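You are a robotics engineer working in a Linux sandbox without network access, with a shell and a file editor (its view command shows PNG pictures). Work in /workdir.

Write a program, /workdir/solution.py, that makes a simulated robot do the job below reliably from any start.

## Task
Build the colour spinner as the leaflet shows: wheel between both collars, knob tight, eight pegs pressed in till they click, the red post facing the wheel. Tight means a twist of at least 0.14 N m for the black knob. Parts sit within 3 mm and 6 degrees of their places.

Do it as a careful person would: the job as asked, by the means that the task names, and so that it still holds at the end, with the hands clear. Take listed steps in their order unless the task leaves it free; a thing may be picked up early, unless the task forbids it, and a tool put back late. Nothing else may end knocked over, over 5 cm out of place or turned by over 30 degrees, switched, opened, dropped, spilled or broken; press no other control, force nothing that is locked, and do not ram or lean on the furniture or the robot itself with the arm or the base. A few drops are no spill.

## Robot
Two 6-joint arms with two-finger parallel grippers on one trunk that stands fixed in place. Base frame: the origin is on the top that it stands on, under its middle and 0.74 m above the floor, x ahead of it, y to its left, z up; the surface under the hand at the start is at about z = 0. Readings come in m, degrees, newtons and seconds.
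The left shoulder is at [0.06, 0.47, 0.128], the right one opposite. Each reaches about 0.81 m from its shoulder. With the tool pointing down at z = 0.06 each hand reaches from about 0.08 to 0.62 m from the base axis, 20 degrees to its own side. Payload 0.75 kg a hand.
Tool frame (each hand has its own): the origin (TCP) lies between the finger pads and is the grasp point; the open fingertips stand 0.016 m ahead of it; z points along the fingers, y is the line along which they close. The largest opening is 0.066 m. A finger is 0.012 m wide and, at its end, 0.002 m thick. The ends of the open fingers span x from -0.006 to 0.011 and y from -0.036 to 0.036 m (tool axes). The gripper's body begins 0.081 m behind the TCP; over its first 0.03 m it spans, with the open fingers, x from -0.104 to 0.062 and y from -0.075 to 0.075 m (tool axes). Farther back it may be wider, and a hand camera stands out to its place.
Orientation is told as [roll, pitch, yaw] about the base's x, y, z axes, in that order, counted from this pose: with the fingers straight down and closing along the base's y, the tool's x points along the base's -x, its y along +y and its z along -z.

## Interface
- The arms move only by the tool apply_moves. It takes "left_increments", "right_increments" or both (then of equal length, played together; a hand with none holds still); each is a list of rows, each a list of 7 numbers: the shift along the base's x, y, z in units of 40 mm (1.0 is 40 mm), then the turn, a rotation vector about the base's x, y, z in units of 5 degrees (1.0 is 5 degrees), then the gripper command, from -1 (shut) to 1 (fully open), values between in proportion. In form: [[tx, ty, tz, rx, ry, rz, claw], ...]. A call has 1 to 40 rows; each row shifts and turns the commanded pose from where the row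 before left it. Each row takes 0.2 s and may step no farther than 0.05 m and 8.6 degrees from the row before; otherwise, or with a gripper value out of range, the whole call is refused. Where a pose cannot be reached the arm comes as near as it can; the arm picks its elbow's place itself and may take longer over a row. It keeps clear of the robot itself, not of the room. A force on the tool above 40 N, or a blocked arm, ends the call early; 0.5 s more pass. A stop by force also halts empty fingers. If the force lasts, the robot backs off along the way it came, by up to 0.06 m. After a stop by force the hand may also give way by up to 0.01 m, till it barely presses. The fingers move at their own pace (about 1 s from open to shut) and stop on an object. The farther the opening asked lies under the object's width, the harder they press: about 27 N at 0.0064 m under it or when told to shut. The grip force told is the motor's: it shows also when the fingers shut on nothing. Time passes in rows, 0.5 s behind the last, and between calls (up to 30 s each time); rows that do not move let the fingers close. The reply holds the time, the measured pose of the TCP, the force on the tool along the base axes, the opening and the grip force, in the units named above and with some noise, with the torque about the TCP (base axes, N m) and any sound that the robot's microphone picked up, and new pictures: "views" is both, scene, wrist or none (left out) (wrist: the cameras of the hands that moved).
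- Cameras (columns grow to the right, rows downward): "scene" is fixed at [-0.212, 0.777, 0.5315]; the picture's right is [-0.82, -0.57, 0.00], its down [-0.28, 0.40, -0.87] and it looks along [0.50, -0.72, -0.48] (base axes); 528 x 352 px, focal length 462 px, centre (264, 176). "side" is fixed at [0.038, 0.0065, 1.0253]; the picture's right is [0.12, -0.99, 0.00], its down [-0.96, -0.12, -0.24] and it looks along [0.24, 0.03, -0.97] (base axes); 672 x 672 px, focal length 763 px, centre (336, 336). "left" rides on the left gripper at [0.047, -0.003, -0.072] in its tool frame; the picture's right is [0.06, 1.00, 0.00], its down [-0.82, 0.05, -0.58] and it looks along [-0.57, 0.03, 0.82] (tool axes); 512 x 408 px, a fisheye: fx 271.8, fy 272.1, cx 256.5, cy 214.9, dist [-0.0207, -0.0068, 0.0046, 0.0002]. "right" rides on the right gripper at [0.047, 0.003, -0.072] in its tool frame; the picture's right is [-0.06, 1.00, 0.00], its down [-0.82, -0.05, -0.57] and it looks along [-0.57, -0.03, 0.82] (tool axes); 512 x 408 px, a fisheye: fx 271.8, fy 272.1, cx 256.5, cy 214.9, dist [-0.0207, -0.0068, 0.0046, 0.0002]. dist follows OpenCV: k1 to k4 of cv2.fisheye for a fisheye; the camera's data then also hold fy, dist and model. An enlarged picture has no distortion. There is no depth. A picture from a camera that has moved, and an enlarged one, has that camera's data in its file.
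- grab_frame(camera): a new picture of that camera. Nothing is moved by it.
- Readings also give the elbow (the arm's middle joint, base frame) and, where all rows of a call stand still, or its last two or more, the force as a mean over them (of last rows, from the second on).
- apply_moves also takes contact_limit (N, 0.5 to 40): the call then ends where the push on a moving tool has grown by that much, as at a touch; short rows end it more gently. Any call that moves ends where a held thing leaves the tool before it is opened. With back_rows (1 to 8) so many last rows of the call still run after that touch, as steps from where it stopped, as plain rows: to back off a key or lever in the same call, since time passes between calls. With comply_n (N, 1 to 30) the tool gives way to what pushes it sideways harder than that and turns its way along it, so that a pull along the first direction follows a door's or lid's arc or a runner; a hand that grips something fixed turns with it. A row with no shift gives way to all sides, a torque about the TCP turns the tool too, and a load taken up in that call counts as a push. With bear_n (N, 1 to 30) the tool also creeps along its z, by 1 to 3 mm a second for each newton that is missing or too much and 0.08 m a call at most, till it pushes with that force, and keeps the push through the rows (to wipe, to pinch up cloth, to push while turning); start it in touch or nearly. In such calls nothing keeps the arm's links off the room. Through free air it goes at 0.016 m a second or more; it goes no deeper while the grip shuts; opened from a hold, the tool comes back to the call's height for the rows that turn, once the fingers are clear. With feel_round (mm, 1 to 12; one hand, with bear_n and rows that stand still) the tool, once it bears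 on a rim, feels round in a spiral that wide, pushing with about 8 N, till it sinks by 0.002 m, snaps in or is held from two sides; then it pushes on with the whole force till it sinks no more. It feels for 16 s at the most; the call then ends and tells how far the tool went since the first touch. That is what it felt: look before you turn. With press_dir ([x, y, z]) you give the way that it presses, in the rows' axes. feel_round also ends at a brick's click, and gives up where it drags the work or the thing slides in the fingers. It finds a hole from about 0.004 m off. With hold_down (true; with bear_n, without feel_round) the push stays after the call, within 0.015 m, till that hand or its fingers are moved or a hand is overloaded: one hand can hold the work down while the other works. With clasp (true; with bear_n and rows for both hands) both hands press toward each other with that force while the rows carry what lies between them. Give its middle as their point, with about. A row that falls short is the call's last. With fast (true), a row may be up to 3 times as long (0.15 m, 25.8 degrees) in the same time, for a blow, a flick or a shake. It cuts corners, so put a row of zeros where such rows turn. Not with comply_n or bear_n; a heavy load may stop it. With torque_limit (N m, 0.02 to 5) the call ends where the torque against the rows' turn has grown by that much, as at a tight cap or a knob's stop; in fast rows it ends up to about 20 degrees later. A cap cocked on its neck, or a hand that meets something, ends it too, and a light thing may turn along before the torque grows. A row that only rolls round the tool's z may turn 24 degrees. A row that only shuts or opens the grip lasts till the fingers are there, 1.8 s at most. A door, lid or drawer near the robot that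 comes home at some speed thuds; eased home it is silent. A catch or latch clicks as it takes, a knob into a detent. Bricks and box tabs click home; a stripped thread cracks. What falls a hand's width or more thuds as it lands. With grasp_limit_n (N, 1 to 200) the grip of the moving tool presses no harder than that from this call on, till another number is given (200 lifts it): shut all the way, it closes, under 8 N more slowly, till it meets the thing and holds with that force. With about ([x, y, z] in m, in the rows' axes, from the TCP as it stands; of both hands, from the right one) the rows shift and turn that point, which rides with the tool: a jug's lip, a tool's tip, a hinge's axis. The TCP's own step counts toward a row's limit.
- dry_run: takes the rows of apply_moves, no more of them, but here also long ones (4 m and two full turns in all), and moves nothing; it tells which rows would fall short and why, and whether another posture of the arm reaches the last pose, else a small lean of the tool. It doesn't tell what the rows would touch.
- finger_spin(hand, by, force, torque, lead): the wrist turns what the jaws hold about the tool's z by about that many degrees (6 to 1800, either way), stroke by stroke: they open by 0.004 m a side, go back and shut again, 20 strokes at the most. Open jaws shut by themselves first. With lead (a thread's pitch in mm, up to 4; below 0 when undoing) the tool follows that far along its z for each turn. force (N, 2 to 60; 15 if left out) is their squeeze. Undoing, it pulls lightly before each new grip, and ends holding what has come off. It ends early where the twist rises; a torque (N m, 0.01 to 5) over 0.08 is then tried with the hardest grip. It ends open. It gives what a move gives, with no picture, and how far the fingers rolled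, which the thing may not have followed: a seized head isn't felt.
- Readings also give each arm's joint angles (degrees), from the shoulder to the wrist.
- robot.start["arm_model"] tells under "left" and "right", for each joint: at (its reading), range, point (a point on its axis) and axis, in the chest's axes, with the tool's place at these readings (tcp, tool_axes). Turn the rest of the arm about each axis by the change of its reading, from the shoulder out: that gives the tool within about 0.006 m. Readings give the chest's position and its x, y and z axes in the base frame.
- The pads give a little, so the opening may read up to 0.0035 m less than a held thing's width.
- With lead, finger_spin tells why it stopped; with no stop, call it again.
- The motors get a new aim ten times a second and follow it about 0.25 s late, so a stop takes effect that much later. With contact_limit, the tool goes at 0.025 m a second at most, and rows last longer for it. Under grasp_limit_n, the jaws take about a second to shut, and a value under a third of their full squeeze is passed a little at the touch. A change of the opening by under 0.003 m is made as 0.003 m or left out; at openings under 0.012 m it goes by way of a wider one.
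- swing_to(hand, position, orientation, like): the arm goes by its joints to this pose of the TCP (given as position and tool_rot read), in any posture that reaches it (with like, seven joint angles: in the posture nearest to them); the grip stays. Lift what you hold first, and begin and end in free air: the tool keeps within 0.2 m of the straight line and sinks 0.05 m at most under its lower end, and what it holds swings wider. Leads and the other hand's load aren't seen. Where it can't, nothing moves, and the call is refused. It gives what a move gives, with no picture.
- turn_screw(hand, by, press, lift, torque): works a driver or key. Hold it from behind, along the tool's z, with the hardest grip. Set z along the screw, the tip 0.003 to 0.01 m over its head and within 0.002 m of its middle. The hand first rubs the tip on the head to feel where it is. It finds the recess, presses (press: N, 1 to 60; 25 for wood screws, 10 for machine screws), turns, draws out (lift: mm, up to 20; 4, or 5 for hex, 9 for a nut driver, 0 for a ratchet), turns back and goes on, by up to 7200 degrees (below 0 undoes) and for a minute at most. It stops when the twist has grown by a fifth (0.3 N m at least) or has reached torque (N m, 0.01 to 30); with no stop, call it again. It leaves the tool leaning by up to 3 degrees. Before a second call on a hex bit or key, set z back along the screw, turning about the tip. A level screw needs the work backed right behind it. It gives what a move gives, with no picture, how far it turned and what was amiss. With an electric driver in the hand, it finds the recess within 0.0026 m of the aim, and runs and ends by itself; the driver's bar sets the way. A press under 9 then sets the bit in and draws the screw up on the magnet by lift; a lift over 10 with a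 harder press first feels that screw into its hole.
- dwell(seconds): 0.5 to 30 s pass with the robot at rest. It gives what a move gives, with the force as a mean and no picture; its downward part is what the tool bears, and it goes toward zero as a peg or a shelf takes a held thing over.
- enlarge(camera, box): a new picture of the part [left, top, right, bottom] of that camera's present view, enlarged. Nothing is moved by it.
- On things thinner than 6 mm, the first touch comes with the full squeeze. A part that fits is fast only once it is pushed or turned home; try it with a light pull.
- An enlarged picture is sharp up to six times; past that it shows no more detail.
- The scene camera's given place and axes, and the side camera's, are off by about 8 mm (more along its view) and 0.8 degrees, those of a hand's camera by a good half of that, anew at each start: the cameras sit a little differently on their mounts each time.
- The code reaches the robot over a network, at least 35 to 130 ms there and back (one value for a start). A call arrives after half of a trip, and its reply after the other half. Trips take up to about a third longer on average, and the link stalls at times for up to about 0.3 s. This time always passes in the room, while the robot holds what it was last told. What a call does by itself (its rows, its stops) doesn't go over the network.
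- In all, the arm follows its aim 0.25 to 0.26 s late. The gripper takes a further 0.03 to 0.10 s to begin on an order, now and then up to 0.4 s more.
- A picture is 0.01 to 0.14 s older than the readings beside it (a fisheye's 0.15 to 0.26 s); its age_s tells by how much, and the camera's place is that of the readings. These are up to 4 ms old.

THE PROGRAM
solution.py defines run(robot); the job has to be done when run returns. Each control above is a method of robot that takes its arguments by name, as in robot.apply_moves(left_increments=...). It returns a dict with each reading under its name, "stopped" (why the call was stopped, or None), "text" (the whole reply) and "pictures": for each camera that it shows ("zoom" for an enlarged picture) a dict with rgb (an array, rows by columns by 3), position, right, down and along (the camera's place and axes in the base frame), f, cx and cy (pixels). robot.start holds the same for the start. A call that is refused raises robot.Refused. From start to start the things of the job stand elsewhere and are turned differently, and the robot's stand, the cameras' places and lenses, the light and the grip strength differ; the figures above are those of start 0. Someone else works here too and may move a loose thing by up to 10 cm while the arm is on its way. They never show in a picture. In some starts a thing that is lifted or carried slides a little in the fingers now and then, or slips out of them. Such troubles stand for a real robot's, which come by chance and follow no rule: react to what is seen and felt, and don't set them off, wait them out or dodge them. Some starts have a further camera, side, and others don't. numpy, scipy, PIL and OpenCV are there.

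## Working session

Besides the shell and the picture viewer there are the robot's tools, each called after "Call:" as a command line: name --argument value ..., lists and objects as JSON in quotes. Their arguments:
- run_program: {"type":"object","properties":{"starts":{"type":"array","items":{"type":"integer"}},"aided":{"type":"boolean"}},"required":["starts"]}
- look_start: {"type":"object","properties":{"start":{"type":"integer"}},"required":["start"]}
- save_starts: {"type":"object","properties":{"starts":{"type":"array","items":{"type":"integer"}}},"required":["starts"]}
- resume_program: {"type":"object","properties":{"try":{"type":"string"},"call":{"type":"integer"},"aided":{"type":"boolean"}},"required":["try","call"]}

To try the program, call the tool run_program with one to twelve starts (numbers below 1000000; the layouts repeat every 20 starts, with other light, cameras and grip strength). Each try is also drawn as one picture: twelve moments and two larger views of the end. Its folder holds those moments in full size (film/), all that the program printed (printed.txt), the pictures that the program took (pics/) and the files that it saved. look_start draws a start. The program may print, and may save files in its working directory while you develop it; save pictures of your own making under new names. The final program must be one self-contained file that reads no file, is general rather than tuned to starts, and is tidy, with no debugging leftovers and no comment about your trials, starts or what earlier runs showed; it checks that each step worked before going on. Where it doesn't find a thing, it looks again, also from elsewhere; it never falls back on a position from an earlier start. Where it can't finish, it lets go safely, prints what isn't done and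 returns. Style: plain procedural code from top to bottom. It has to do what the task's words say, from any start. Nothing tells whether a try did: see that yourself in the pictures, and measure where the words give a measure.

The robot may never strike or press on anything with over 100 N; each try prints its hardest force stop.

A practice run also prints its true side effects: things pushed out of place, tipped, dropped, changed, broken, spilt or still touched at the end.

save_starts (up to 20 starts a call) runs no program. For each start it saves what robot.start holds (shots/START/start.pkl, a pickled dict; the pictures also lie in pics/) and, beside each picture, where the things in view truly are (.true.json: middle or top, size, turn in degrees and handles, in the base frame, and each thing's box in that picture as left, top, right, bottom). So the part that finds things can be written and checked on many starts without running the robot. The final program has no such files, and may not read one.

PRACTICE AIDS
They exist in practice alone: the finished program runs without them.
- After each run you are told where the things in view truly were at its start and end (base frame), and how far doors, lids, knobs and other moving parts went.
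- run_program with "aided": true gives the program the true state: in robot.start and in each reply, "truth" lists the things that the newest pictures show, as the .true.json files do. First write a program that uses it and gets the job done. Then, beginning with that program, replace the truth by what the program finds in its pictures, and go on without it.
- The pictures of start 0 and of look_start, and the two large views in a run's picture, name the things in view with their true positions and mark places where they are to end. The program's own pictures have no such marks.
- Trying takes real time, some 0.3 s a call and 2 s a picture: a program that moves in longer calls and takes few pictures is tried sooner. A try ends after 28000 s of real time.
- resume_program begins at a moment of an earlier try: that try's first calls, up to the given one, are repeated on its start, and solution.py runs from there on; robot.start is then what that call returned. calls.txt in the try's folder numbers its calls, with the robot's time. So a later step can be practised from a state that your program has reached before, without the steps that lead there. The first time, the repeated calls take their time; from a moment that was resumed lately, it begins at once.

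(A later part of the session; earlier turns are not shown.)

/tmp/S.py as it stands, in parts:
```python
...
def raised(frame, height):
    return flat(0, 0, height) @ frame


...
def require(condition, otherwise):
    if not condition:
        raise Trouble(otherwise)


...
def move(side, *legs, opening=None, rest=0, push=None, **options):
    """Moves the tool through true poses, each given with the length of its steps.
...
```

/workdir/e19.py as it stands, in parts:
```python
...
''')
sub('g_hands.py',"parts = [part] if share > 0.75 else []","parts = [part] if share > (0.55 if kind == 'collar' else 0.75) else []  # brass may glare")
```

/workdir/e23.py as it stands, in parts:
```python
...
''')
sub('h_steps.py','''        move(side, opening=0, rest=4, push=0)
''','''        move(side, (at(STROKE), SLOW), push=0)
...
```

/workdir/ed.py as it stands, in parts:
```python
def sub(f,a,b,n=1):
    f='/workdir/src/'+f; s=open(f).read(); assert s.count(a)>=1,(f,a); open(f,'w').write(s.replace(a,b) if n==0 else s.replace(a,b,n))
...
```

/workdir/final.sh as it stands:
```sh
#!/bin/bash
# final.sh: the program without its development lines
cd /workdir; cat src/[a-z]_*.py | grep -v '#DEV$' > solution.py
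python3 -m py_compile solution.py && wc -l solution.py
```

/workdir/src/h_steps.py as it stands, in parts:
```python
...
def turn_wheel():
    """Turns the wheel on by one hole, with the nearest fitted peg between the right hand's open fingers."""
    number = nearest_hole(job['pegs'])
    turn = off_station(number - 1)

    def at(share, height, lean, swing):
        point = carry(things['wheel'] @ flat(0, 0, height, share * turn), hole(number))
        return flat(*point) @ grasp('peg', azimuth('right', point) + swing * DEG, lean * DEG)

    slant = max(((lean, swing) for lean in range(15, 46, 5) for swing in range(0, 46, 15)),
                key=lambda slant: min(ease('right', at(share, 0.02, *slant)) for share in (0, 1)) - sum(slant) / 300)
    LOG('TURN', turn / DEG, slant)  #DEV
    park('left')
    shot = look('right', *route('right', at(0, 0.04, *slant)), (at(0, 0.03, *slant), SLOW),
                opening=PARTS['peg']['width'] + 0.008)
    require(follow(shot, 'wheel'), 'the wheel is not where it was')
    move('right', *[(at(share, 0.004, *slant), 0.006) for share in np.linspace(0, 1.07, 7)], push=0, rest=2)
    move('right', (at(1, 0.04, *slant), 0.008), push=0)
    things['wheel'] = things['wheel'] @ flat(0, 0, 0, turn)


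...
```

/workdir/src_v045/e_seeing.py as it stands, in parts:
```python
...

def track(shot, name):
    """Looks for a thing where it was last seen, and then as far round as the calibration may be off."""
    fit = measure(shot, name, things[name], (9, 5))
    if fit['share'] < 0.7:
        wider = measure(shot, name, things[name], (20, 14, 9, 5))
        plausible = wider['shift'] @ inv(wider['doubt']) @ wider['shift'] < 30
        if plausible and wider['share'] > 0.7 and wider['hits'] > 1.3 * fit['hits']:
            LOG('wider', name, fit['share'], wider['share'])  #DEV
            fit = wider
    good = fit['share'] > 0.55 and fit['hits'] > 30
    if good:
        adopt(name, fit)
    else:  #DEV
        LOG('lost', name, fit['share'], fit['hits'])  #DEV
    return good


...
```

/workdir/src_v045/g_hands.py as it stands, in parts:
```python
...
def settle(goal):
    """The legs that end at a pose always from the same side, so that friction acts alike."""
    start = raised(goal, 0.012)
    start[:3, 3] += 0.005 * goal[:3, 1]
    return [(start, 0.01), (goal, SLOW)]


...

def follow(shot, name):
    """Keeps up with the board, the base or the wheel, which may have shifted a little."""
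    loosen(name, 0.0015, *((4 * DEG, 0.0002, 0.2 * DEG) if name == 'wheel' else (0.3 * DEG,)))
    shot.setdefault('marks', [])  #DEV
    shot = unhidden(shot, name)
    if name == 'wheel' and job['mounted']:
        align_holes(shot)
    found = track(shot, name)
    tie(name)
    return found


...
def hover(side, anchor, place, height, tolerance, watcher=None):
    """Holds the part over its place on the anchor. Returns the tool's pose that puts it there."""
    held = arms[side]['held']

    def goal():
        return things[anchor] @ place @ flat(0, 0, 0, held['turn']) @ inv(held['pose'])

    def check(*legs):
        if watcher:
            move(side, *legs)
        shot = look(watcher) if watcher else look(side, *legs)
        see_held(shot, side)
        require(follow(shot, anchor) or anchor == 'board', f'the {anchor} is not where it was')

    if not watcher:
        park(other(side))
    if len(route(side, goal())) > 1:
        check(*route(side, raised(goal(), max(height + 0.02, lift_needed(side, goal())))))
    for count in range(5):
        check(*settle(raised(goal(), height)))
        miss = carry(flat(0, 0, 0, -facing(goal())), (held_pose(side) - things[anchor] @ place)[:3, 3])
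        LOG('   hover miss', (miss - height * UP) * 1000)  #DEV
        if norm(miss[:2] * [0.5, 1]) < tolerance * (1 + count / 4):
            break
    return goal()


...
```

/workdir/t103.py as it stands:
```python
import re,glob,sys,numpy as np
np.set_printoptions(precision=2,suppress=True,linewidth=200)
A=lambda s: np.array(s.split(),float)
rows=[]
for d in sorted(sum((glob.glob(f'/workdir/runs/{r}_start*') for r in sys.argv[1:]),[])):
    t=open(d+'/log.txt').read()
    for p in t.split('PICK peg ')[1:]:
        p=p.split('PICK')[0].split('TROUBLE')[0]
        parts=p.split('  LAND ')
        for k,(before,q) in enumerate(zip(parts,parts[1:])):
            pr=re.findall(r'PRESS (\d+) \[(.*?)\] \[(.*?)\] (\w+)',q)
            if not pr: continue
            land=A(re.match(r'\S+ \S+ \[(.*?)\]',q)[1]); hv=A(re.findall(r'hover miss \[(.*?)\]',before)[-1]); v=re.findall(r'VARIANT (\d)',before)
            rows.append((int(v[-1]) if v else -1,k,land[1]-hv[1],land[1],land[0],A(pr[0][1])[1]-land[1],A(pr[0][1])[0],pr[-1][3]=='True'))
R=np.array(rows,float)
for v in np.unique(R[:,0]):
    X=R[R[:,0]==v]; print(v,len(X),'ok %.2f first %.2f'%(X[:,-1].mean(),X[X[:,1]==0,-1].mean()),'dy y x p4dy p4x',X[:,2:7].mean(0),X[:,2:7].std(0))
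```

View /workdir/v/a.png

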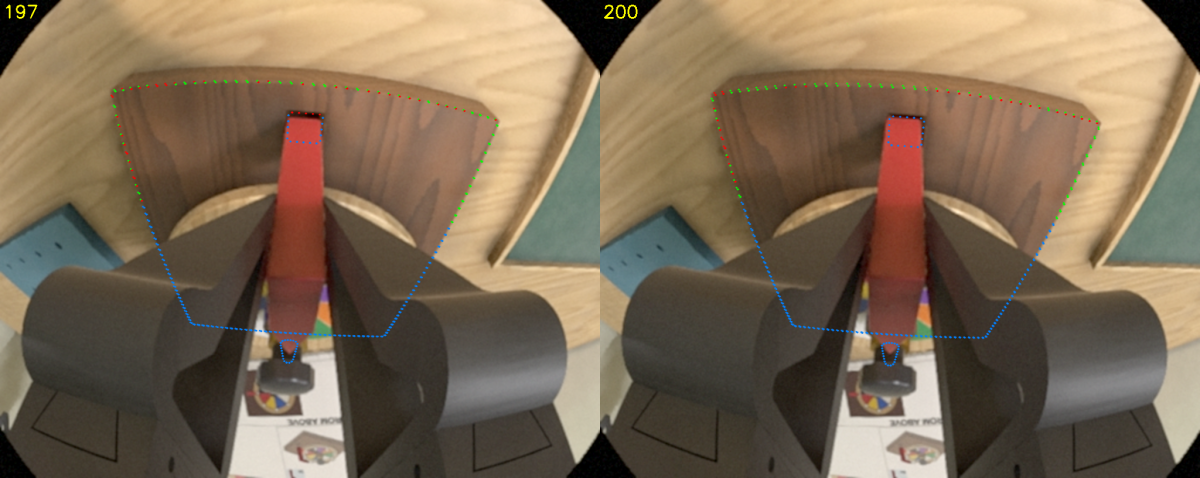

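```bash
cd /workdir && cat > t104.py <<'E'
import re,glob,numpy as np
np.set_printoptions(precision=1,suppress=True)
A=lambda s: np.array(s.split(),float)
low=[]
for d in sorted(glob.glob('/workdir/runs/03[0-9]_start*')+glob.glob('/workdir/runs/04[0-8]_start*')):
    try: L=open(d+'/log.txt').read().split('\n')
    except: continue
    last={}; pend=[]; shot=0
    for l in L:
        if l.startswith('SHOT'): shot=int(l.split()[1])
        m=re.match(r'see (\w+) (\S+) (\d+) .* at \[(.*?)\] (\S+)',l)
        if m:
            p=np.r_[A(m[4])[:2],float(m[5])]
            for q in [q for q in pend if q[0]==m[1]]:
                if q[0]!='board' and float(q[1])>0.25: print(d[-12:],q[4],q[0],'%.2f'%float(q[1]),q[2],'moved',p-q[3])
                pend=[x for x in pend if x is not q]
            last[m[1]]=p
            if m[1]=='base' and float(m[2])<0.66: low.append((d[-12:],float(m[2]),int(m[3])))
        m=re.match(r'lost (\w+) (\S+) (\d+)',l)
        if m and m[1] in last: pend.append((m[1],m[2],m[3],last[m[1]],shot))
print(len(low),sorted(low,key=lambda x:x[1])[:24])
E
python3 t104.py | cut -c1-900 | tail -40; grep -n -A14 "^def track" src/e_seeing.py | grep -n -E "LOG|good"
```

```text
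030_start160 54 wheel 0.54 60 moved [-0.1 -0.3 -0.2]
033_start218 10 base 0.35 66 moved [-14.5   0.4   2.4]
033_start218 19 base 0.33 58 moved [16.  -0.3 -2.5]
033_start218 26 base 0.26 50 moved [-15.9   0.5   2.4]
/034_start20 10 base 0.38 73 moved [52.5 -2.2  1.4]
040_start225 46 wheel 0.49 42 moved [-0.1 -0.6  0. ]
042_start408 10 base 0.35 67 moved [-61.7  -7.5  -1.7]
042_start411 10 base 0.38 67 moved [-79.3  29.3   1. ]
042_start413 46 wheel 0.49 43 moved [-0.7  0.  -0.2]
045_start435 46 wheel 0.54 45 moved [ 0.4 -0.1  0.2]
045_start435 139 wheel 1.00 30 moved [-0.1  0.6  3.9]
045_start438 49 wheel 0.51 46 moved [ 0.3 -0.5 -0.1]
048_start403 46 wheel 0.52 47 moved [-0.9  0.3  0. ]
048_start411 197 base 0.49 35 moved [-0.4  0.6 -0.1]
048_start411 201 base 0.53 37 moved [-0.7  1.4  0. ]
10 [('041_start226', 0.56, 85), ('048_start411', 0.56, 36), ('040_start337', 0.58, 65), ('048_start411', 0.58, 41), ('048_start411', 0.59, 38), ('031_start171', 0.62, 105), ('030_start160', 0.64, 74), ('040_start314', 0.64, 35), ('045_start434', 0.64, 38), ('045_start425', 0.65, 49)]
8:116-            LOG('wider', name, fit['share'], wider['share'])  #DEV
10:118-    good = fit['share'] > 0.55 and fit['hits'] > 30
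11:119-    if good:
14:122-        LOG('lost', name, fit['share'], fit['hits'])  #DEV
15:123-    return good
```

```bash
cd /workdir && cat > e24.py <<'E'
from ed import *
sub('e_seeing.py','''def track(shot, name):
    """Looks for a thing where it was last seen, and then as far round as the calibration may be off."""
''','''def track(shot, name, close=False):
    """Looks for a thing where it was last seen, and then as far round as the calibration may be off.

    A close view shows few edges, of which one may be faint, so less of it has to agree.
    """
''')
sub('e_seeing.py',"""    good = fit['share'] > 0.55 and fit['hits'] > 30
""","""    good = fit['share'] > (0.42 if close else 0.55) and fit['hits'] > (22 if close else 30)
""")
sub('g_hands.py','def follow(shot, name):','def follow(shot, name, close=False):')
sub('g_hands.py','    found = track(shot, name)\n','    found = track(shot, name, close)\n')
sub('g_hands.py','    def check(*legs):','    def check(*legs, close=False):')
sub('g_hands.py',"require(follow(shot, anchor) or","require(follow(shot, anchor, close) or")
sub('g_hands.py',"check(*settle(raised(goal(), height)))","check(*settle(raised(goal(), height)), close=not watcher)")
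sub('h_steps.py',"""    require(follow(shot, 'wheel'), 'the wheel is not where it was')
    move('right'""","""    require(follow(shot, 'wheel', close=True), 'the wheel is not where it was')
    move('right'""")
E
python3 e24.py && diff -r src_v045 src | grep -E '^[<>]' | cut -c1-130; python3 t28.py 1 2>&1 | tail -3 | cut -c1-150; ./build.sh xq.py runs/048_start510/state073.pkl
```

```text
<     """Takes the joints' present lead for granted, so that joints that need not move stay still."""
>     """Takes the joints' present lead for granted, so that joints that need not move stay still.
> 
>     Most of the first joint's lead is taken back, or that joint creeps on while the others move.
>     """
<     arm['bias'] = joints(side, arm['command']) - q + sag - arm['way'] * friction
>     lead = joints(side, arm['command']) - q + sag
>     arm['bias'] = lead * [0.3, 1, 1, 1, 1, 1] - arm['way'] * friction
< def track(shot, name):
<     """Looks for a thing where it was last seen, and then as far round as the calibration may be off."""
> def track(shot, name, close=False):
>     """Looks for a thing where it was last seen, and then as far round as the calibration may be off.
> 
>     A close view shows few edges, of which one may be faint, so less of it has to agree.
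>     """
<     good = fit['share'] > 0.55 and fit['hits'] > 30
>     good = fit['share'] > (0.42 if close else 0.55) and fit['hits'] > (22 if close else 30)
<         buried = not upright(frame) and (relief(points, -0.003) - points[:, 2]).max() > 0.005
>         above = carry(frame, np.vstack(shown_bodies(kind, upright(frame))))
>         buried = (relief(above, -0.003) - above[:, 2]).max() > 0.005
< def follow(shot, name):
> def follow(shot, name, close=False):
<     found = track(shot, name)
>     found = track(shot, name, close)
<     def check(*legs):
>     def check(*legs, close=False):
<         require(follow(shot, anchor) or anchor == 'board', f'the {anchor} is not where it was')
>         require(follow(shot, anchor, close) or anchor == 'board', f'the {anchor} is not where it was')
<         check(*settle(raised(goal(), height)))
>         check(*settle(raised(goal(), height)), close=not watcher)
>         move(side, (at(STROKE), SLOW), push=0)
<     require(follow(shot, 'wheel'), 'the wheel is not where it was')
>     require(follow(shot, 'wheel', close=True), 'the wheel is not where it was')
    require(follow(shot, 'wheel', close=True), 'the wheel is not where it was')
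            ~~~~~~^^^^^^^^^^^^^^^^^^^^^^^^^^^
TypeError: setup.<locals>.<lambda>() got an unexpected keyword argument 'close'
```

Call:
resume_program --try "048_start510" --call 73 --aided true

```text
start 510: the program ran to its end; ended at 895 s after 268 calls; force stops 0; side effects: none; picture: runs/049_start510/film.png
truly, at the start (base frame, m): spindle base middle [0.264, 0.026, 0.046], turned -93.0 degrees; brass collar middle [0.34, -0.203, 0.02], turned -90.0 degrees; colour wheel middle [0.305, 0.305, 0.022], turned -95.0 degrees; brass collar middle [0.34, -0.257, 0.02], turned -90.0 degrees; red marker post middle [0.358, -0.146, 0.045], turned 180.0 degrees; black knob middle [0.34, -0.315, 0.028], turned -90.0 degrees; white peg middle [0.28, -0.165, 0.02], turned -90.0 degrees; white peg middle [0.28, -0.21, 0.02], turned -90.0 degrees; white peg middle [0.28, -0.255, 0.02], turned -90.0 degrees; white peg middle [0.28, -0.301, 0.02], turned -90.0 degrees; white peg middle [0.232, -0.166, 0.02], turned -90.0 degrees; white peg middle [0.232, -0.211, 0.02], turned -90.0 degrees; white peg middle [0.232, -0.256, 0.02], turned -90.0 degrees; white peg middle [0.232, -0.301, 0.02], turned -90.0 degrees; red t-shirt middle [0.344, 0.576, 0.05], its own corners (two of the hem, then the upper outer ends) [[0.301, 0.478, 0.006], [0.319, 0.51, 0.005], [0.384, 0.48, 0.034], [0.369, 0.48, 0.008]], the middle of its top edge [0.366, 0.634, 0.083], 12% lying open; washing basket middle [0.35, 0.58, 0.043], turned 180.0 degrees
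truly, at the end (base frame, m): spindle base middle [0.264, 0.026, 0.046], turned -93.0 degrees; brass collar middle [0.265, 0.041, 0.074], turned -100.0 degrees; colour wheel middle [0.265, 0.041, 0.052], turned -158.0 degrees; brass collar middle [0.265, 0.041, 0.03], turned 153.0 degrees; red marker post middle [0.261, -0.049, 0.049], turned -93.0 degrees; black knob middle [0.265, 0.041, 0.095], turned -51.0 degrees; white peg middle [0.238, -0.022, 0.052], turned -83.0 degrees; white peg middle [0.329, 0.015, 0.052], turned 21.0 degrees; white peg middle [0.292, 0.105, 0.052], turned 112.0 degrees; white peg middle [0.239, 0.105, 0.052], turned 157.0 degrees; white peg middle [0.291, -0.023, 0.052], turned -38.0 degrees; white peg middle [0.329, 0.068, 0.052], turned 52.0 degrees; white peg middle [0.201, 0.068, 0.052], turned -158.0 degrees; white peg middle [0.201, 0.015, 0.052], turned 6.0 degrees; wheel tray middle [0.305, 0.305, 0.007], turned -95.0 degrees; peg board middle [0.289, -0.234, 0.007], turned -90.0 degrees
The colour spinner is built.
```

```bash
cd /workdir && grep -E "STROKE" runs/049_start510/log.txt | cut -c1-80; python3 t103.py 049 | cut -c1-150; cp -r src src_v050; ./final.sh && python3 lint.py | head -3 | cut -c1-100; cp solution.py cand_v050.py; grep -c -E "#DEV|LOG\(|TRUTH|VARIANT" solution.py; awk 'length>120' solution.py | wc -l
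```

```text
  STROKE 8 [0.62, 0.61] [260.7  37.7 106.3]
-1.0 8 ok 1.00 first 1.00 dy y x p4dy p4x [ 0.    0.16 -0.07 -0.18  0.06] [0.16 0.31 0.34 0.23 0.41]
1891 solution.py
unused local base_outline {'eye'}
unused local wheel_outline {'eye'}
no docstring: ['untwist', 'raised', 'upright', 'upside_down', 'leaning', 'heading', 'wrap', 'unit', 
0
0
```

Call:
run_program --starts '[600,601,602,603,604,605,606,607,608,609]'

```text
start 600: the program ran to its end; ended at 1102 s after 398 calls; force stops 0; side effects: none; picture: runs/050_start600/film.png
truly, at the start (base frame, m): spindle base middle [0.295, 0.139, 0.046], turned -93.0 degrees; brass collar middle [0.34, -0.103, 0.02], turned -90.0 degrees; colour wheel middle [0.321, 0.407, 0.022], turned -99.0 degrees; brass collar middle [0.34, -0.157, 0.02], turned -90.0 degrees; red marker post middle [0.358, -0.046, 0.045], turned -180.0 degrees; black knob middle [0.352, -0.219, 0.028], turned -45.0 degrees; white peg middle [0.28, -0.065, 0.02], turned -90.0 degrees; white peg middle [0.28, -0.11, 0.02], turned -90.0 degrees; white peg middle [0.28, -0.155, 0.02], turned -90.0 degrees; white peg middle [0.28, -0.2, 0.02], turned -90.0 degrees; white peg middle [0.232, -0.065, 0.02], turned -90.0 degrees; white peg middle [0.232, -0.11, 0.02], turned -90.0 degrees; white peg middle [0.232, -0.155, 0.02], turned -90.0 degrees; white peg middle [0.232, -0.2, 0.02], turned -90.0 degrees; peg board middle [0.29, -0.133, 0.007], turned -90.0 degrees; colour spinner leaflet middle [0.586, 0.203, 0.133], turned -84.0 degrees
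truly, at the end (base frame, m): spindle base middle [0.294, 0.141, 0.046], turned -93.0 degrees; brass collar middle [0.295, 0.156, 0.074], turned -109.0 degrees; colour wheel middle [0.295, 0.156, 0.052], turned 159.0 degrees; brass collar middle [0.295, 0.156, 0.03], turned 62.0 degrees; red marker post middle [0.291, 0.065, 0.049], turned -93.0 degrees; black knob middle [0.295, 0.156, 0.095], turned 56.0 degrees; white peg middle [0.27, 0.092, 0.052], turned -82.0 degrees; white peg middle [0.359, 0.131, 0.052], turned 10.0 degrees; white peg middle [0.32, 0.22, 0.052], turned 128.0 degrees; white peg middle [0.231, 0.181, 0.052], turned -127.0 degrees; white peg middle [0.323, 0.093, 0.052], turned -36.0 degrees; white peg middle [0.358, 0.184, 0.052], turned 69.0 degrees; white peg middle [0.267, 0.219, 0.052], turned 174.0 degrees; white peg middle [0.232, 0.128, 0.052], turned -124.0 degrees; wheel tray middle [0.321, 0.407, 0.007], turned -99.0 degrees; peg board middle [0.291, -0.134, 0.007], turned -90.0 degrees
Trouble: no loose collar is to be found within reach.
The colour spinner is built.

start 601: the program ran to its end; ended at 930 s after 354 calls; force stops 0; side effects: none; picture: runs/050_start601/film.png
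truly, at the start (base frame, m): spindle base middle [0.249, 0.131, 0.046], turned 11.0 degrees; brass collar middle [0.334, -0.102, 0.02], turned -89.0 degrees; colour wheel middle [0.322, 0.41, 0.022], turned 125.0 degrees; brass collar middle [0.335, -0.156, 0.02], turned -89.0 degrees; red marker post middle [0.351, -0.045, 0.045], turned -179.0 degrees; black knob middle [0.335, -0.214, 0.028], turned -89.0 degrees; white peg middle [0.274, -0.065, 0.02], turned -89.0 degrees; white peg middle [0.274, -0.11, 0.02], turned -89.0 degrees; white peg middle [0.275, -0.155, 0.02], turned -89.0 degrees; white peg middle [0.275, -0.2, 0.02], turned -89.0 degrees; white peg middle [0.226, -0.066, 0.02], turned -89.0 degrees; white peg middle [0.226, -0.111, 0.02], turned -89.0 degrees; white peg middle [0.227, -0.156, 0.02], turned -89.0 degrees; white peg middle [0.227, -0.201, 0.02], turned -89.0 degrees; peg board middle [0.285, -0.133, 0.007], turned -89.0 degrees; colour spinner leaflet middle [0.589, 0.077, 0.133], turned -86.0 degrees
truly, at the end (base frame, m): spindle base middle [0.249, 0.135, 0.046], turned 11.0 degrees; brass collar middle [0.235, 0.133, 0.074], turned -140.0 degrees; colour wheel middle [0.234, 0.132, 0.052], turned 27.0 degrees; brass collar middle [0.235, 0.132, 0.03], turned -32.0 degrees; red marker post middle [0.324, 0.15, 0.049], turned 11.0 degrees; black knob middle [0.235, 0.132, 0.095], turned 56.0 degrees; white peg middle [0.214, 0.066, 0.052], turned -61.0 degrees; white peg middle [0.3, 0.111, 0.052], turned 28.0 degrees; white peg middle [0.255, 0.198, 0.052], turned 117.0 degrees; white peg middle [0.169, 0.153, 0.052], turned -152.0 degrees; white peg middle [0.266, 0.071, 0.052], turned -32.0 degrees; white peg middle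 [0.296, 0.164, 0.052], turned 72.0 degrees; white peg middle [0.203, 0.193, 0.052], turned 160.0 degrees; white peg middle [0.173, 0.1, 0.052], turned -91.0 degrees; wheel tray middle [0.315, 0.405, 0.007], turned -90.0 degrees; peg board middle [0.285, -0.135, 0.007], turned -89.0 degrees
The colour spinner is built.

start 602: the program ran to its end; ended at 1037 s after 380 calls; force stops 0; side effects: none; picture: runs/050_start602/film.png
truly, at the start (base frame, m): spindle base middle [0.321, 0.132, 0.046], turned -157.0 degrees; brass collar middle [0.34, -0.103, 0.02], turned -90.0 degrees; colour wheel middle [0.29, 0.415, 0.022], turned -91.0 degrees; brass collar middle [0.352, -0.144, 0.02], turned 34.0 degrees; red marker post middle [0.358, -0.046, 0.045], turned 180.0 degrees; black knob middle [0.34, -0.215, 0.028], turned -90.0 degrees; white peg middle [0.28, -0.065, 0.02], turned -90.0 degrees; white peg middle [0.28, -0.11, 0.02], turned -90.0 degrees; white peg middle [0.28, -0.155, 0.02], turned -90.0 degrees; white peg middle [0.28, -0.2, 0.02], turned -90.0 degrees; white peg middle [0.232, -0.066, 0.02], turned -90.0 degrees; white peg middle [0.232, -0.111, 0.02], turned -90.0 degrees; white peg middle [0.232, -0.156, 0.02], turned -90.0 degrees; white peg middle [0.232, -0.201, 0.02], turned -90.0 degrees; peg board middle [0.29, -0.133, 0.007], turned -90.0 degrees; colour spinner leaflet middle [0.595, 0.092, 0.133], turned -93.0 degrees
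truly, at the end (base frame, m): spindle base middle [0.321, 0.136, 0.046], turned -157.0 degrees; brass collar middle [0.335, 0.142, 0.074], turned 133.0 degrees; colour wheel middle [0.335, 0.142, 0.052], turned -161.0 degrees; brass collar middle [0.335, 0.142, 0.03], turned 19.0 degrees; red marker post middle [0.252, 0.107, 0.049], turned -156.0 degrees; black knob middle [0.335, 0.142, 0.095], turned 13.0 degrees; white peg middle [0.305, 0.079, 0.052], turned -71.0 degrees; white peg middle [0.398, 0.112, 0.052], turned 33.0 degrees; white peg middle [0.365, 0.204, 0.052], turned 137.0 degrees; white peg middle [0.273, 0.172, 0.052], turned -116.0 degrees; white peg middle [0.358, 0.077, 0.052], turned -27.0 degrees; white peg middle [0.4, 0.165, 0.052], turned 79.0 degrees; white peg middle [0.312, 0.207, 0.052], turned -177.0 degrees; white peg middle [0.27, 0.119, 0.052], turned -84.0 degrees; wheel tray middle [0.29, 0.415, 0.007], turned -91.0 degrees; peg board middle [0.29, -0.135, 0.007], turned -90.0 degrees
The colour spinner is built.

start 603: the program ran to its end; ended at 1115 s after 432 calls; force stops 0; side effects: none; picture: runs/050_start603/film.png
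truly, at the start (base frame, m): spindle base middle [0.291, 0.133, 0.046], turned -104.0 degrees; brass collar middle [0.34, -0.091, 0.02], turned -38.0 degrees; colour wheel middle [0.303, 0.407, 0.022], turned -96.0 degrees; brass collar middle [0.344, -0.164, 0.02], turned 118.0 degrees; red marker post middle [0.345, -0.044, 0.045], turned -177.0 degrees; black knob middle [0.336, -0.214, 0.028], turned -87.0 degrees; white peg middle [0.269, -0.067, 0.02], turned -87.0 degrees; white peg middle [0.271, -0.112, 0.02], turned -87.0 degrees; white peg middle [0.273, -0.157, 0.02], turned -87.0 degrees; white peg middle [0.275, -0.202, 0.02], turned -87.0 degrees; white peg middle [0.221, -0.07, 0.02], turned -87.0 degrees; white peg middle [0.223, -0.114, 0.02], turned -87.0 degrees; white peg middle [0.225, -0.159, 0.02], turned -87.0 degrees; white peg middle [0.227, -0.204, 0.02], turned -87.0 degrees; colour spinner leaflet middle [0.573, 0.088, 0.133], turned -91.0 degrees; peg board middle [0.282, -0.134, 0.007], turned -87.0 degrees
truly, at the end (base frame, m): spindle base middle [0.291, 0.134, 0.046], turned -104.0 degrees; brass collar middle [0.295, 0.148, 0.074], turned -125.0 degrees; colour wheel middle [0.295, 0.148, 0.052], turned 157.0 degrees; brass collar middle [0.295, 0.148, 0.03], turned -23.0 degrees; red marker post middle [0.272, 0.06, 0.049], turned -104.0 degrees; black knob middle [0.294, 0.148, 0.095], turned -32.0 degrees; white peg middle [0.268, 0.085, 0.052], turned -82.0 degrees; white peg middle [0.358, 0.121, 0.052], turned 6.0 degrees; white peg middle [0.322, 0.212, 0.052], turned 99.0 degrees; white peg middle [0.231, 0.175, 0.052], turned -174.0 degrees; white peg middle [0.32, 0.085, 0.052], turned -51.0 degrees; white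 peg middle [0.359, 0.174, 0.052], turned 53.0 degrees; white peg middle [0.269, 0.212, 0.052], turned 143.0 degrees; white peg middle [0.231, 0.123, 0.052], turned -140.0 degrees; wheel tray middle [0.303, 0.407, 0.007], turned -96.0 degrees; peg board middle [0.282, -0.135, 0.007], turned -87.0 degrees
The colour spinner is built.

start 604: the program ran to its end; ended at 928 s after 338 calls; force stops 0; side effects: none; picture: runs/050_start604/film.png
truly, at the start (base frame, m): spindle base middle [0.251, 0.137, 0.046], turned 21.0 degrees; brass collar middle [0.34, -0.103, 0.02], turned -90.0 degrees; colour wheel middle [0.299, 0.394, 0.022], turned -92.0 degrees; brass collar middle [0.335, -0.15, 0.02], turned 127.0 degrees; red marker post middle [0.358, -0.046, 0.045], turned 180.0 degrees; black knob middle [0.34, -0.215, 0.028], turned -90.0 degrees; white peg middle [0.28, -0.065, 0.02], turned -90.0 degrees; white peg middle [0.28, -0.11, 0.02], turned -90.0 degrees; white peg middle [0.28, -0.155, 0.02], turned -90.0 degrees; white peg middle [0.28, -0.2, 0.02], turned -90.0 degrees; white peg middle [0.232, -0.066, 0.02], turned -90.0 degrees; white peg middle [0.232, -0.111, 0.02], turned -90.0 degrees; white peg middle [0.232, -0.156, 0.02], turned -90.0 degrees; white peg middle [0.232, -0.201, 0.02], turned -90.0 degrees; colour spinner leaflet middle [0.57, 0.101, 0.133], turned -86.0 degrees; peg board middle [0.29, -0.133, 0.007], turned -90.0 degrees
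truly, at the end (base frame, m): spindle base middle [0.25, 0.135, 0.046], turned 22.0 degrees; brass collar middle [0.236, 0.129, 0.074], turned -73.0 degrees; colour wheel middle [0.237, 0.129, 0.052], turned -153.0 degrees; brass collar middle [0.237, 0.129, 0.03], turned -91.0 degrees; red marker post middle [0.321, 0.163, 0.049], turned 22.0 degrees; black knob middle [0.236, 0.129, 0.095], turned -34.0 degrees; white peg middle [0.215, 0.064, 0.052], turned -80.0 degrees; white peg middle [0.302, 0.108, 0.052], turned 12.0 degrees; white peg middle [0.258, 0.195, 0.052], turned 116.0 degrees; white peg middle [0.171, 0.151, 0.052], turned -154.0 degrees; white peg middle [0.268, 0.068, 0.052], turned -33.0 degrees; white peg middle [0.298, 0.16, 0.052], turned 72.0 degrees; white peg middle [0.205, 0.191, 0.052], turned 161.0 degrees; white peg middle [0.175, 0.098, 0.052], turned -64.0 degrees; wheel tray middle [0.299, 0.394, 0.007], turned -92.0 degrees; peg board middle [0.291, -0.134, 0.007], turned -89.0 degrees
The colour spinner is built.

start 605: the program ran to its end; ended at 944 s after 369 calls; force stops 0; side effects: none; picture: runs/050_start605/film.png
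truly, at the start (base frame, m): spindle base middle [0.277, 0.11, 0.046], turned 175.0 degrees; brass collar middle [0.294, -0.105, 0.02], turned -95.0 degrees; colour wheel middle [0.27, 0.413, 0.022], turned -99.0 degrees; brass collar middle [0.289, -0.158, 0.02], turned -95.0 degrees; red marker post middle [0.316, -0.049, 0.045], turned 175.0 degrees; black knob middle [0.284, -0.216, 0.028], turned -95.0 degrees; white peg middle [0.237, -0.062, 0.02], turned -95.0 degrees; white peg middle [0.233, -0.107, 0.02], turned -95.0 degrees; white peg middle [0.229, -0.152, 0.02], turned -95.0 degrees; white peg middle [0.225, -0.196, 0.02], turned -95.0 degrees; white peg middle [0.189, -0.058, 0.02], turned -95.0 degrees; white peg middle [0.185, -0.103, 0.02], turned -95.0 degrees; white peg middle [0.182, -0.147, 0.02], turned -95.0 degrees; white peg middle [0.178, -0.192, 0.02], turned -95.0 degrees; colour spinner leaflet middle [0.535, 0.103, 0.133], turned -86.0 degrees; peg board middle [0.241, -0.13, 0.007], turned -95.0 degrees
truly, at the end (base frame, m): spindle base middle [0.277, 0.11, 0.046], turned 174.0 degrees; brass collar middle [0.292, 0.108, 0.074], turned -110.0 degrees; colour wheel middle [0.292, 0.108, 0.052], turned 154.0 degrees; brass collar middle [0.293, 0.108, 0.03], turned -71.0 degrees; red marker post middle [0.203, 0.117, 0.049], turned 174.0 degrees; black knob middle [0.292, 0.108, 0.095], turned -33.0 degrees; white peg middle [0.263, 0.046, 0.052], turned -90.0 degrees; white peg middle [0.355, 0.078, 0.052], turned 0.0 degrees; white peg middle [0.322, 0.17, 0.052], turned 89.0 degrees; white peg middle [0.23, 0.138, 0.052], turned 178.0 degrees; white peg middle [0.315, 0.043, 0.052], turned -60.0 degrees; white peg middle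 [0.358, 0.131, 0.052], turned 46.0 degrees; white peg middle [0.27, 0.173, 0.052], turned 134.0 degrees; white peg middle [0.227, 0.085, 0.052], turned -165.0 degrees; wheel tray middle [0.27, 0.413, 0.007], turned -99.0 degrees; peg board middle [0.243, -0.132, 0.007], turned -95.0 degrees
The colour spinner is built.

start 606: the program ran to its end; ended at 1057 s after 413 calls; force stops 0; side effects: none; picture: runs/050_start606/film.png
truly, at the start (base frame, m): spindle base middle [0.239, 0.123, 0.046], turned 156.0 degrees; brass collar middle [0.34, -0.103, 0.02], turned -90.0 degrees; colour wheel middle [0.307, 0.433, 0.022], turned -83.0 degrees; brass collar middle [0.327, -0.163, 0.02], turned -13.0 degrees; red marker post middle [0.358, -0.046, 0.045], turned 180.0 degrees; black knob middle [0.34, -0.215, 0.028], turned -90.0 degrees; white peg middle [0.28, -0.065, 0.02], turned -90.0 degrees; white peg middle [0.28, -0.11, 0.02], turned -90.0 degrees; white peg middle [0.28, -0.155, 0.02], turned -90.0 degrees; white peg middle [0.28, -0.2, 0.02], turned -90.0 degrees; white peg middle [0.232, -0.066, 0.02], turned -90.0 degrees; white peg middle [0.232, -0.111, 0.02], turned -90.0 degrees; white peg middle [0.232, -0.156, 0.02], turned -90.0 degrees; white peg middle [0.232, -0.201, 0.02], turned -90.0 degrees; colour spinner leaflet middle [0.584, 0.165, 0.133], turned -92.0 degrees; peg board middle [0.29, -0.133, 0.007], turned -90.0 degrees
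truly, at the end (base frame, m): spindle base middle [0.239, 0.123, 0.046], turned 156.0 degrees; brass collar middle [0.253, 0.117, 0.074], turned 169.0 degrees; colour wheel middle [0.253, 0.117, 0.052], turned 156.0 degrees; brass collar middle [0.253, 0.117, 0.03], turned 26.0 degrees; red marker post middle [0.17, 0.154, 0.049], turned 156.0 degrees; black knob middle [0.253, 0.117, 0.095], turned -48.0 degrees; white peg middle [0.225, 0.054, 0.052], turned -69.0 degrees; white peg middle [0.317, 0.089, 0.052], turned 21.0 degrees; white peg middle [0.281, 0.18, 0.052], turned 111.0 degrees; white peg middle [0.189, 0.092, 0.052], turned -144.0 degrees; white peg middle [0.278, 0.053, 0.052], turned -40.0 degrees; white peg middle [0.318, 0.142, 0.052], turned 66.0 degrees; white peg middle [0.228, 0.182, 0.052], turned 142.0 degrees; white peg middle [0.191, 0.145, 0.052], turned -129.0 degrees; wheel tray middle [0.307, 0.433, 0.007], turned -83.0 degrees; peg board middle [0.289, -0.135, 0.007], turned -90.0 degrees
The colour spinner is built.

start 607: the program ran to its end; ended at 1063 s after 412 calls; force stops 0; side effects: none; picture: runs/050_start607/film.png
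truly, at the start (base frame, m): spindle base middle [0.271, 0.131, 0.046], turned -87.0 degrees; brass collar middle [0.33, -0.099, 0.02], turned -86.0 degrees; colour wheel middle [0.311, 0.392, 0.022], turned -104.0 degrees; brass collar middle [0.334, -0.153, 0.02], turned -86.0 degrees; red marker post middle [0.344, -0.041, 0.045], turned -176.0 degrees; black knob middle [0.338, -0.21, 0.028], turned -86.0 degrees; white peg middle [0.268, -0.065, 0.02], turned -86.0 degrees; white peg middle [0.271, -0.11, 0.02], turned -86.0 degrees; white peg middle [0.274, -0.155, 0.02], turned -86.0 degrees; white peg middle [0.277, -0.2, 0.02], turned -86.0 degrees; white peg middle [0.22, -0.069, 0.02], turned -86.0 degrees; white peg middle [0.223, -0.113, 0.02], turned -86.0 degrees; white peg middle [0.226, -0.158, 0.02], turned -86.0 degrees; white peg middle [0.229, -0.203, 0.02], turned -86.0 degrees; peg board middle [0.282, -0.132, 0.007], turned -86.0 degrees; colour spinner leaflet middle [0.586, 0.133, 0.133], turned -81.0 degrees
truly, at the end (base frame, m): spindle base middle [0.271, 0.132, 0.046], turned -87.0 degrees; brass collar middle [0.27, 0.147, 0.074], turned 142.0 degrees; colour wheel middle [0.27, 0.147, 0.052], turned 154.0 degrees; brass collar middle [0.27, 0.147, 0.03], turned -155.0 degrees; red marker post middle [0.274, 0.056, 0.049], turned -87.0 degrees; black knob middle [0.27, 0.147, 0.095], turned -9.0 degrees; white peg middle [0.239, 0.085, 0.052], turned -81.0 degrees; white peg middle [0.332, 0.116, 0.052], turned 8.0 degrees; white peg middle [0.301, 0.209, 0.052], turned 108.0 degrees; white peg middle [0.208, 0.178, 0.052], turned -157.0 degrees; white peg middle [0.292, 0.082, 0.052], turned -36.0 degrees; white peg middle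 [0.336, 0.169, 0.052], turned 54.0 degrees; white peg middle [0.248, 0.213, 0.052], turned 143.0 degrees; white peg middle [0.205, 0.125, 0.052], turned -156.0 degrees; wheel tray middle [0.311, 0.392, 0.007], turned -104.0 degrees; peg board middle [0.282, -0.132, 0.007], turned -86.0 degrees
Trouble: the knob is not where it was.
The colour spinner is built.

start 608: the program ran to its end; ended at 1064 s after 414 calls; force stops 0; side effects: none; picture: runs/050_start608/film.png
truly, at the start (base frame, m): spindle base middle [0.311, 0.12, 0.046], turned -171.0 degrees; brass collar middle [0.351, -0.093, 0.02], turned -52.0 degrees; colour wheel middle [0.314, 0.36, 0.022], turned -89.0 degrees; brass collar middle [0.34, -0.157, 0.02], turned -90.0 degrees; red marker post middle [0.358, -0.046, 0.045], turned -180.0 degrees; black knob middle [0.34, -0.215, 0.028], turned -90.0 degrees; white peg middle [0.28, -0.065, 0.02], turned -90.0 degrees; white peg middle [0.28, -0.11, 0.02], turned -90.0 degrees; white peg middle [0.28, -0.155, 0.02], turned -90.0 degrees; white peg middle [0.28, -0.2, 0.02], turned -90.0 degrees; white peg middle [0.232, -0.065, 0.02], turned -90.0 degrees; white peg middle [0.232, -0.11, 0.02], turned -90.0 degrees; white peg middle [0.232, -0.155, 0.02], turned -90.0 degrees; white peg middle [0.232, -0.2, 0.02], turned -90.0 degrees; colour spinner leaflet middle [0.572, 0.115, 0.133], turned -96.0 degrees; peg board middle [0.29, -0.133, 0.007], turned -90.0 degrees
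truly, at the end (base frame, m): spindle base middle [0.31, 0.121, 0.046], turned -171.0 degrees; brass collar middle [0.325, 0.123, 0.074], turned -110.0 degrees; colour wheel middle [0.325, 0.123, 0.052], turned -163.0 degrees; brass collar middle [0.325, 0.123, 0.03], turned -58.0 degrees; red marker post middle [0.236, 0.108, 0.049], turned -171.0 degrees; black knob middle [0.325, 0.123, 0.095], turned -70.0 degrees; white peg middle [0.293, 0.062, 0.052], turned -89.0 degrees; white peg middle [0.386, 0.091, 0.052], turned 16.0 degrees; white peg middle [0.357, 0.184, 0.052], turned 91.0 degrees; white peg middle [0.264, 0.155, 0.052], turned -179.0 degrees; white peg middle [0.345, 0.057, 0.052], turned -60.0 degrees; white peg middle [0.391, 0.143, 0.052], turned 61.0 degrees; white peg middle [0.305, 0.189, 0.052], turned 151.0 degrees; white peg middle [0.259, 0.102, 0.052], turned -134.0 degrees; wheel tray middle [0.314, 0.36, 0.007], turned -89.0 degrees; peg board middle [0.29, -0.134, 0.007], turned -90.0 degrees
The colour spinner is built.

start 609: the program ran to its end; ended at 1035 s after 380 calls; force stops 0; side effects: none; picture: runs/050_start609/film.png
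truly, at the start (base frame, m): spindle base middle [0.312, 0.131, 0.046], turned 173.0 degrees; brass collar middle [0.34, -0.103, 0.02], turned -90.0 degrees; colour wheel middle [0.341, 0.408, 0.022], turned -96.0 degrees; brass collar middle [0.34, -0.157, 0.02], turned -90.0 degrees; red marker post middle [0.358, -0.046, 0.045], turned -180.0 degrees; black knob middle [0.321, -0.224, 0.028], turned -63.0 degrees; white peg middle [0.28, -0.065, 0.02], turned -90.0 degrees; white peg middle [0.28, -0.11, 0.02], turned -90.0 degrees; white peg middle [0.28, -0.155, 0.02], turned -90.0 degrees; white peg middle [0.28, -0.2, 0.02], turned -90.0 degrees; white peg middle [0.232, -0.065, 0.02], turned -90.0 degrees; white peg middle [0.232, -0.11, 0.02], turned -90.0 degrees; white peg middle [0.232, -0.155, 0.02], turned -90.0 degrees; white peg middle [0.232, -0.2, 0.02], turned -90.0 degrees; peg board middle [0.29, -0.133, 0.007], turned -90.0 degrees; colour spinner leaflet middle [0.574, 0.249, 0.133], turned -91.0 degrees
truly, at the end (base frame, m): spindle base middle [0.31, 0.127, 0.046], turned 172.0 degrees; brass collar middle [0.325, 0.125, 0.074], turned -84.0 degrees; colour wheel middle [0.325, 0.125, 0.052], turned -162.0 degrees; brass collar middle [0.326, 0.125, 0.03], turned 17.0 degrees; red marker post middle [0.236, 0.137, 0.049], turned 172.0 degrees; black knob middle [0.325, 0.125, 0.095], turned 17.0 degrees; white peg middle [0.294, 0.064, 0.052], turned -90.0 degrees; white peg middle [0.387, 0.094, 0.052], turned 3.0 degrees; white peg middle [0.356, 0.187, 0.052], turned 92.0 degrees; white peg middle [0.264, 0.156, 0.052], turned -147.0 degrees; white peg middle [0.347, 0.06, 0.052], turned -45.0 degrees; white peg middle [0.391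, 0.147, 0.052], turned 47.0 degrees; white peg middle [0.304, 0.191, 0.052], turned 152.0 degrees; white peg middle [0.26, 0.104, 0.052], turned -87.0 degrees; wheel tray middle [0.341, 0.408, 0.007], turned -96.0 degrees; colour spinner leaflet middle [0.574, 0.249, 0.133], turned -91.0 degrees
The colour spinner is built.
```

```bash
cd /workdir; cmp solution.py cand_v050.py && echo same; ls runs | tail -12; cat runs/050_start600/printed.txt | head -20; ls runs/050_start600/pics | head -80 | tr '\n' ' '
```

```text
same
048_start532
049_start510
050_start600
050_start601
050_start602
050_start603
050_start604
050_start605
050_start606
050_start607
050_start608
050_start609
Trouble: no loose collar is to be found within reach.
The colour spinner is built.
000_left.json 000_left.png 000_right.json 000_right.png 000_scene.json 000_scene.png 000_side.json 000_side.png 003_right.json 003_right.png 004_right.json 004_right.png 006_right.json 006_right.png 007_left.json 007_left.png 009_left.json 009_left.png 010_left.json 010_left.png 012_left.json 012_left.png 013_left.json 013_left.png 015_left.json 015_left.png 018_right.json 018_right.png 019_right.json 019_right.png 021_right.json 021_right.png 022_right.json 022_right.png 024_right.json 024_right.png 026_right.json 026_right.png 028_right.json 028_right.png 029_right.json 029_right.png 031_right.json 031_right.png 040_right.json 040_right.png 043_left.json 043_left.png 045_left.json 045_left.png 046_left.json 046_left.png 048_left.json 048_left.png 050_left.json 050_left.png 055_right.json 055_right.png 057_right.json 057_right.png 060_right.json 060_right.png 072_left.json 072_left.png 073_left.json 073_left.png 075_right.json 075_right.png 077_right.json 077_right.png 079_left.json 079_left.png 082_right.json 082_right.png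 083_right.json 083_right.png 085_right.json 085_right.png 088_left.json 088_left.png 
```

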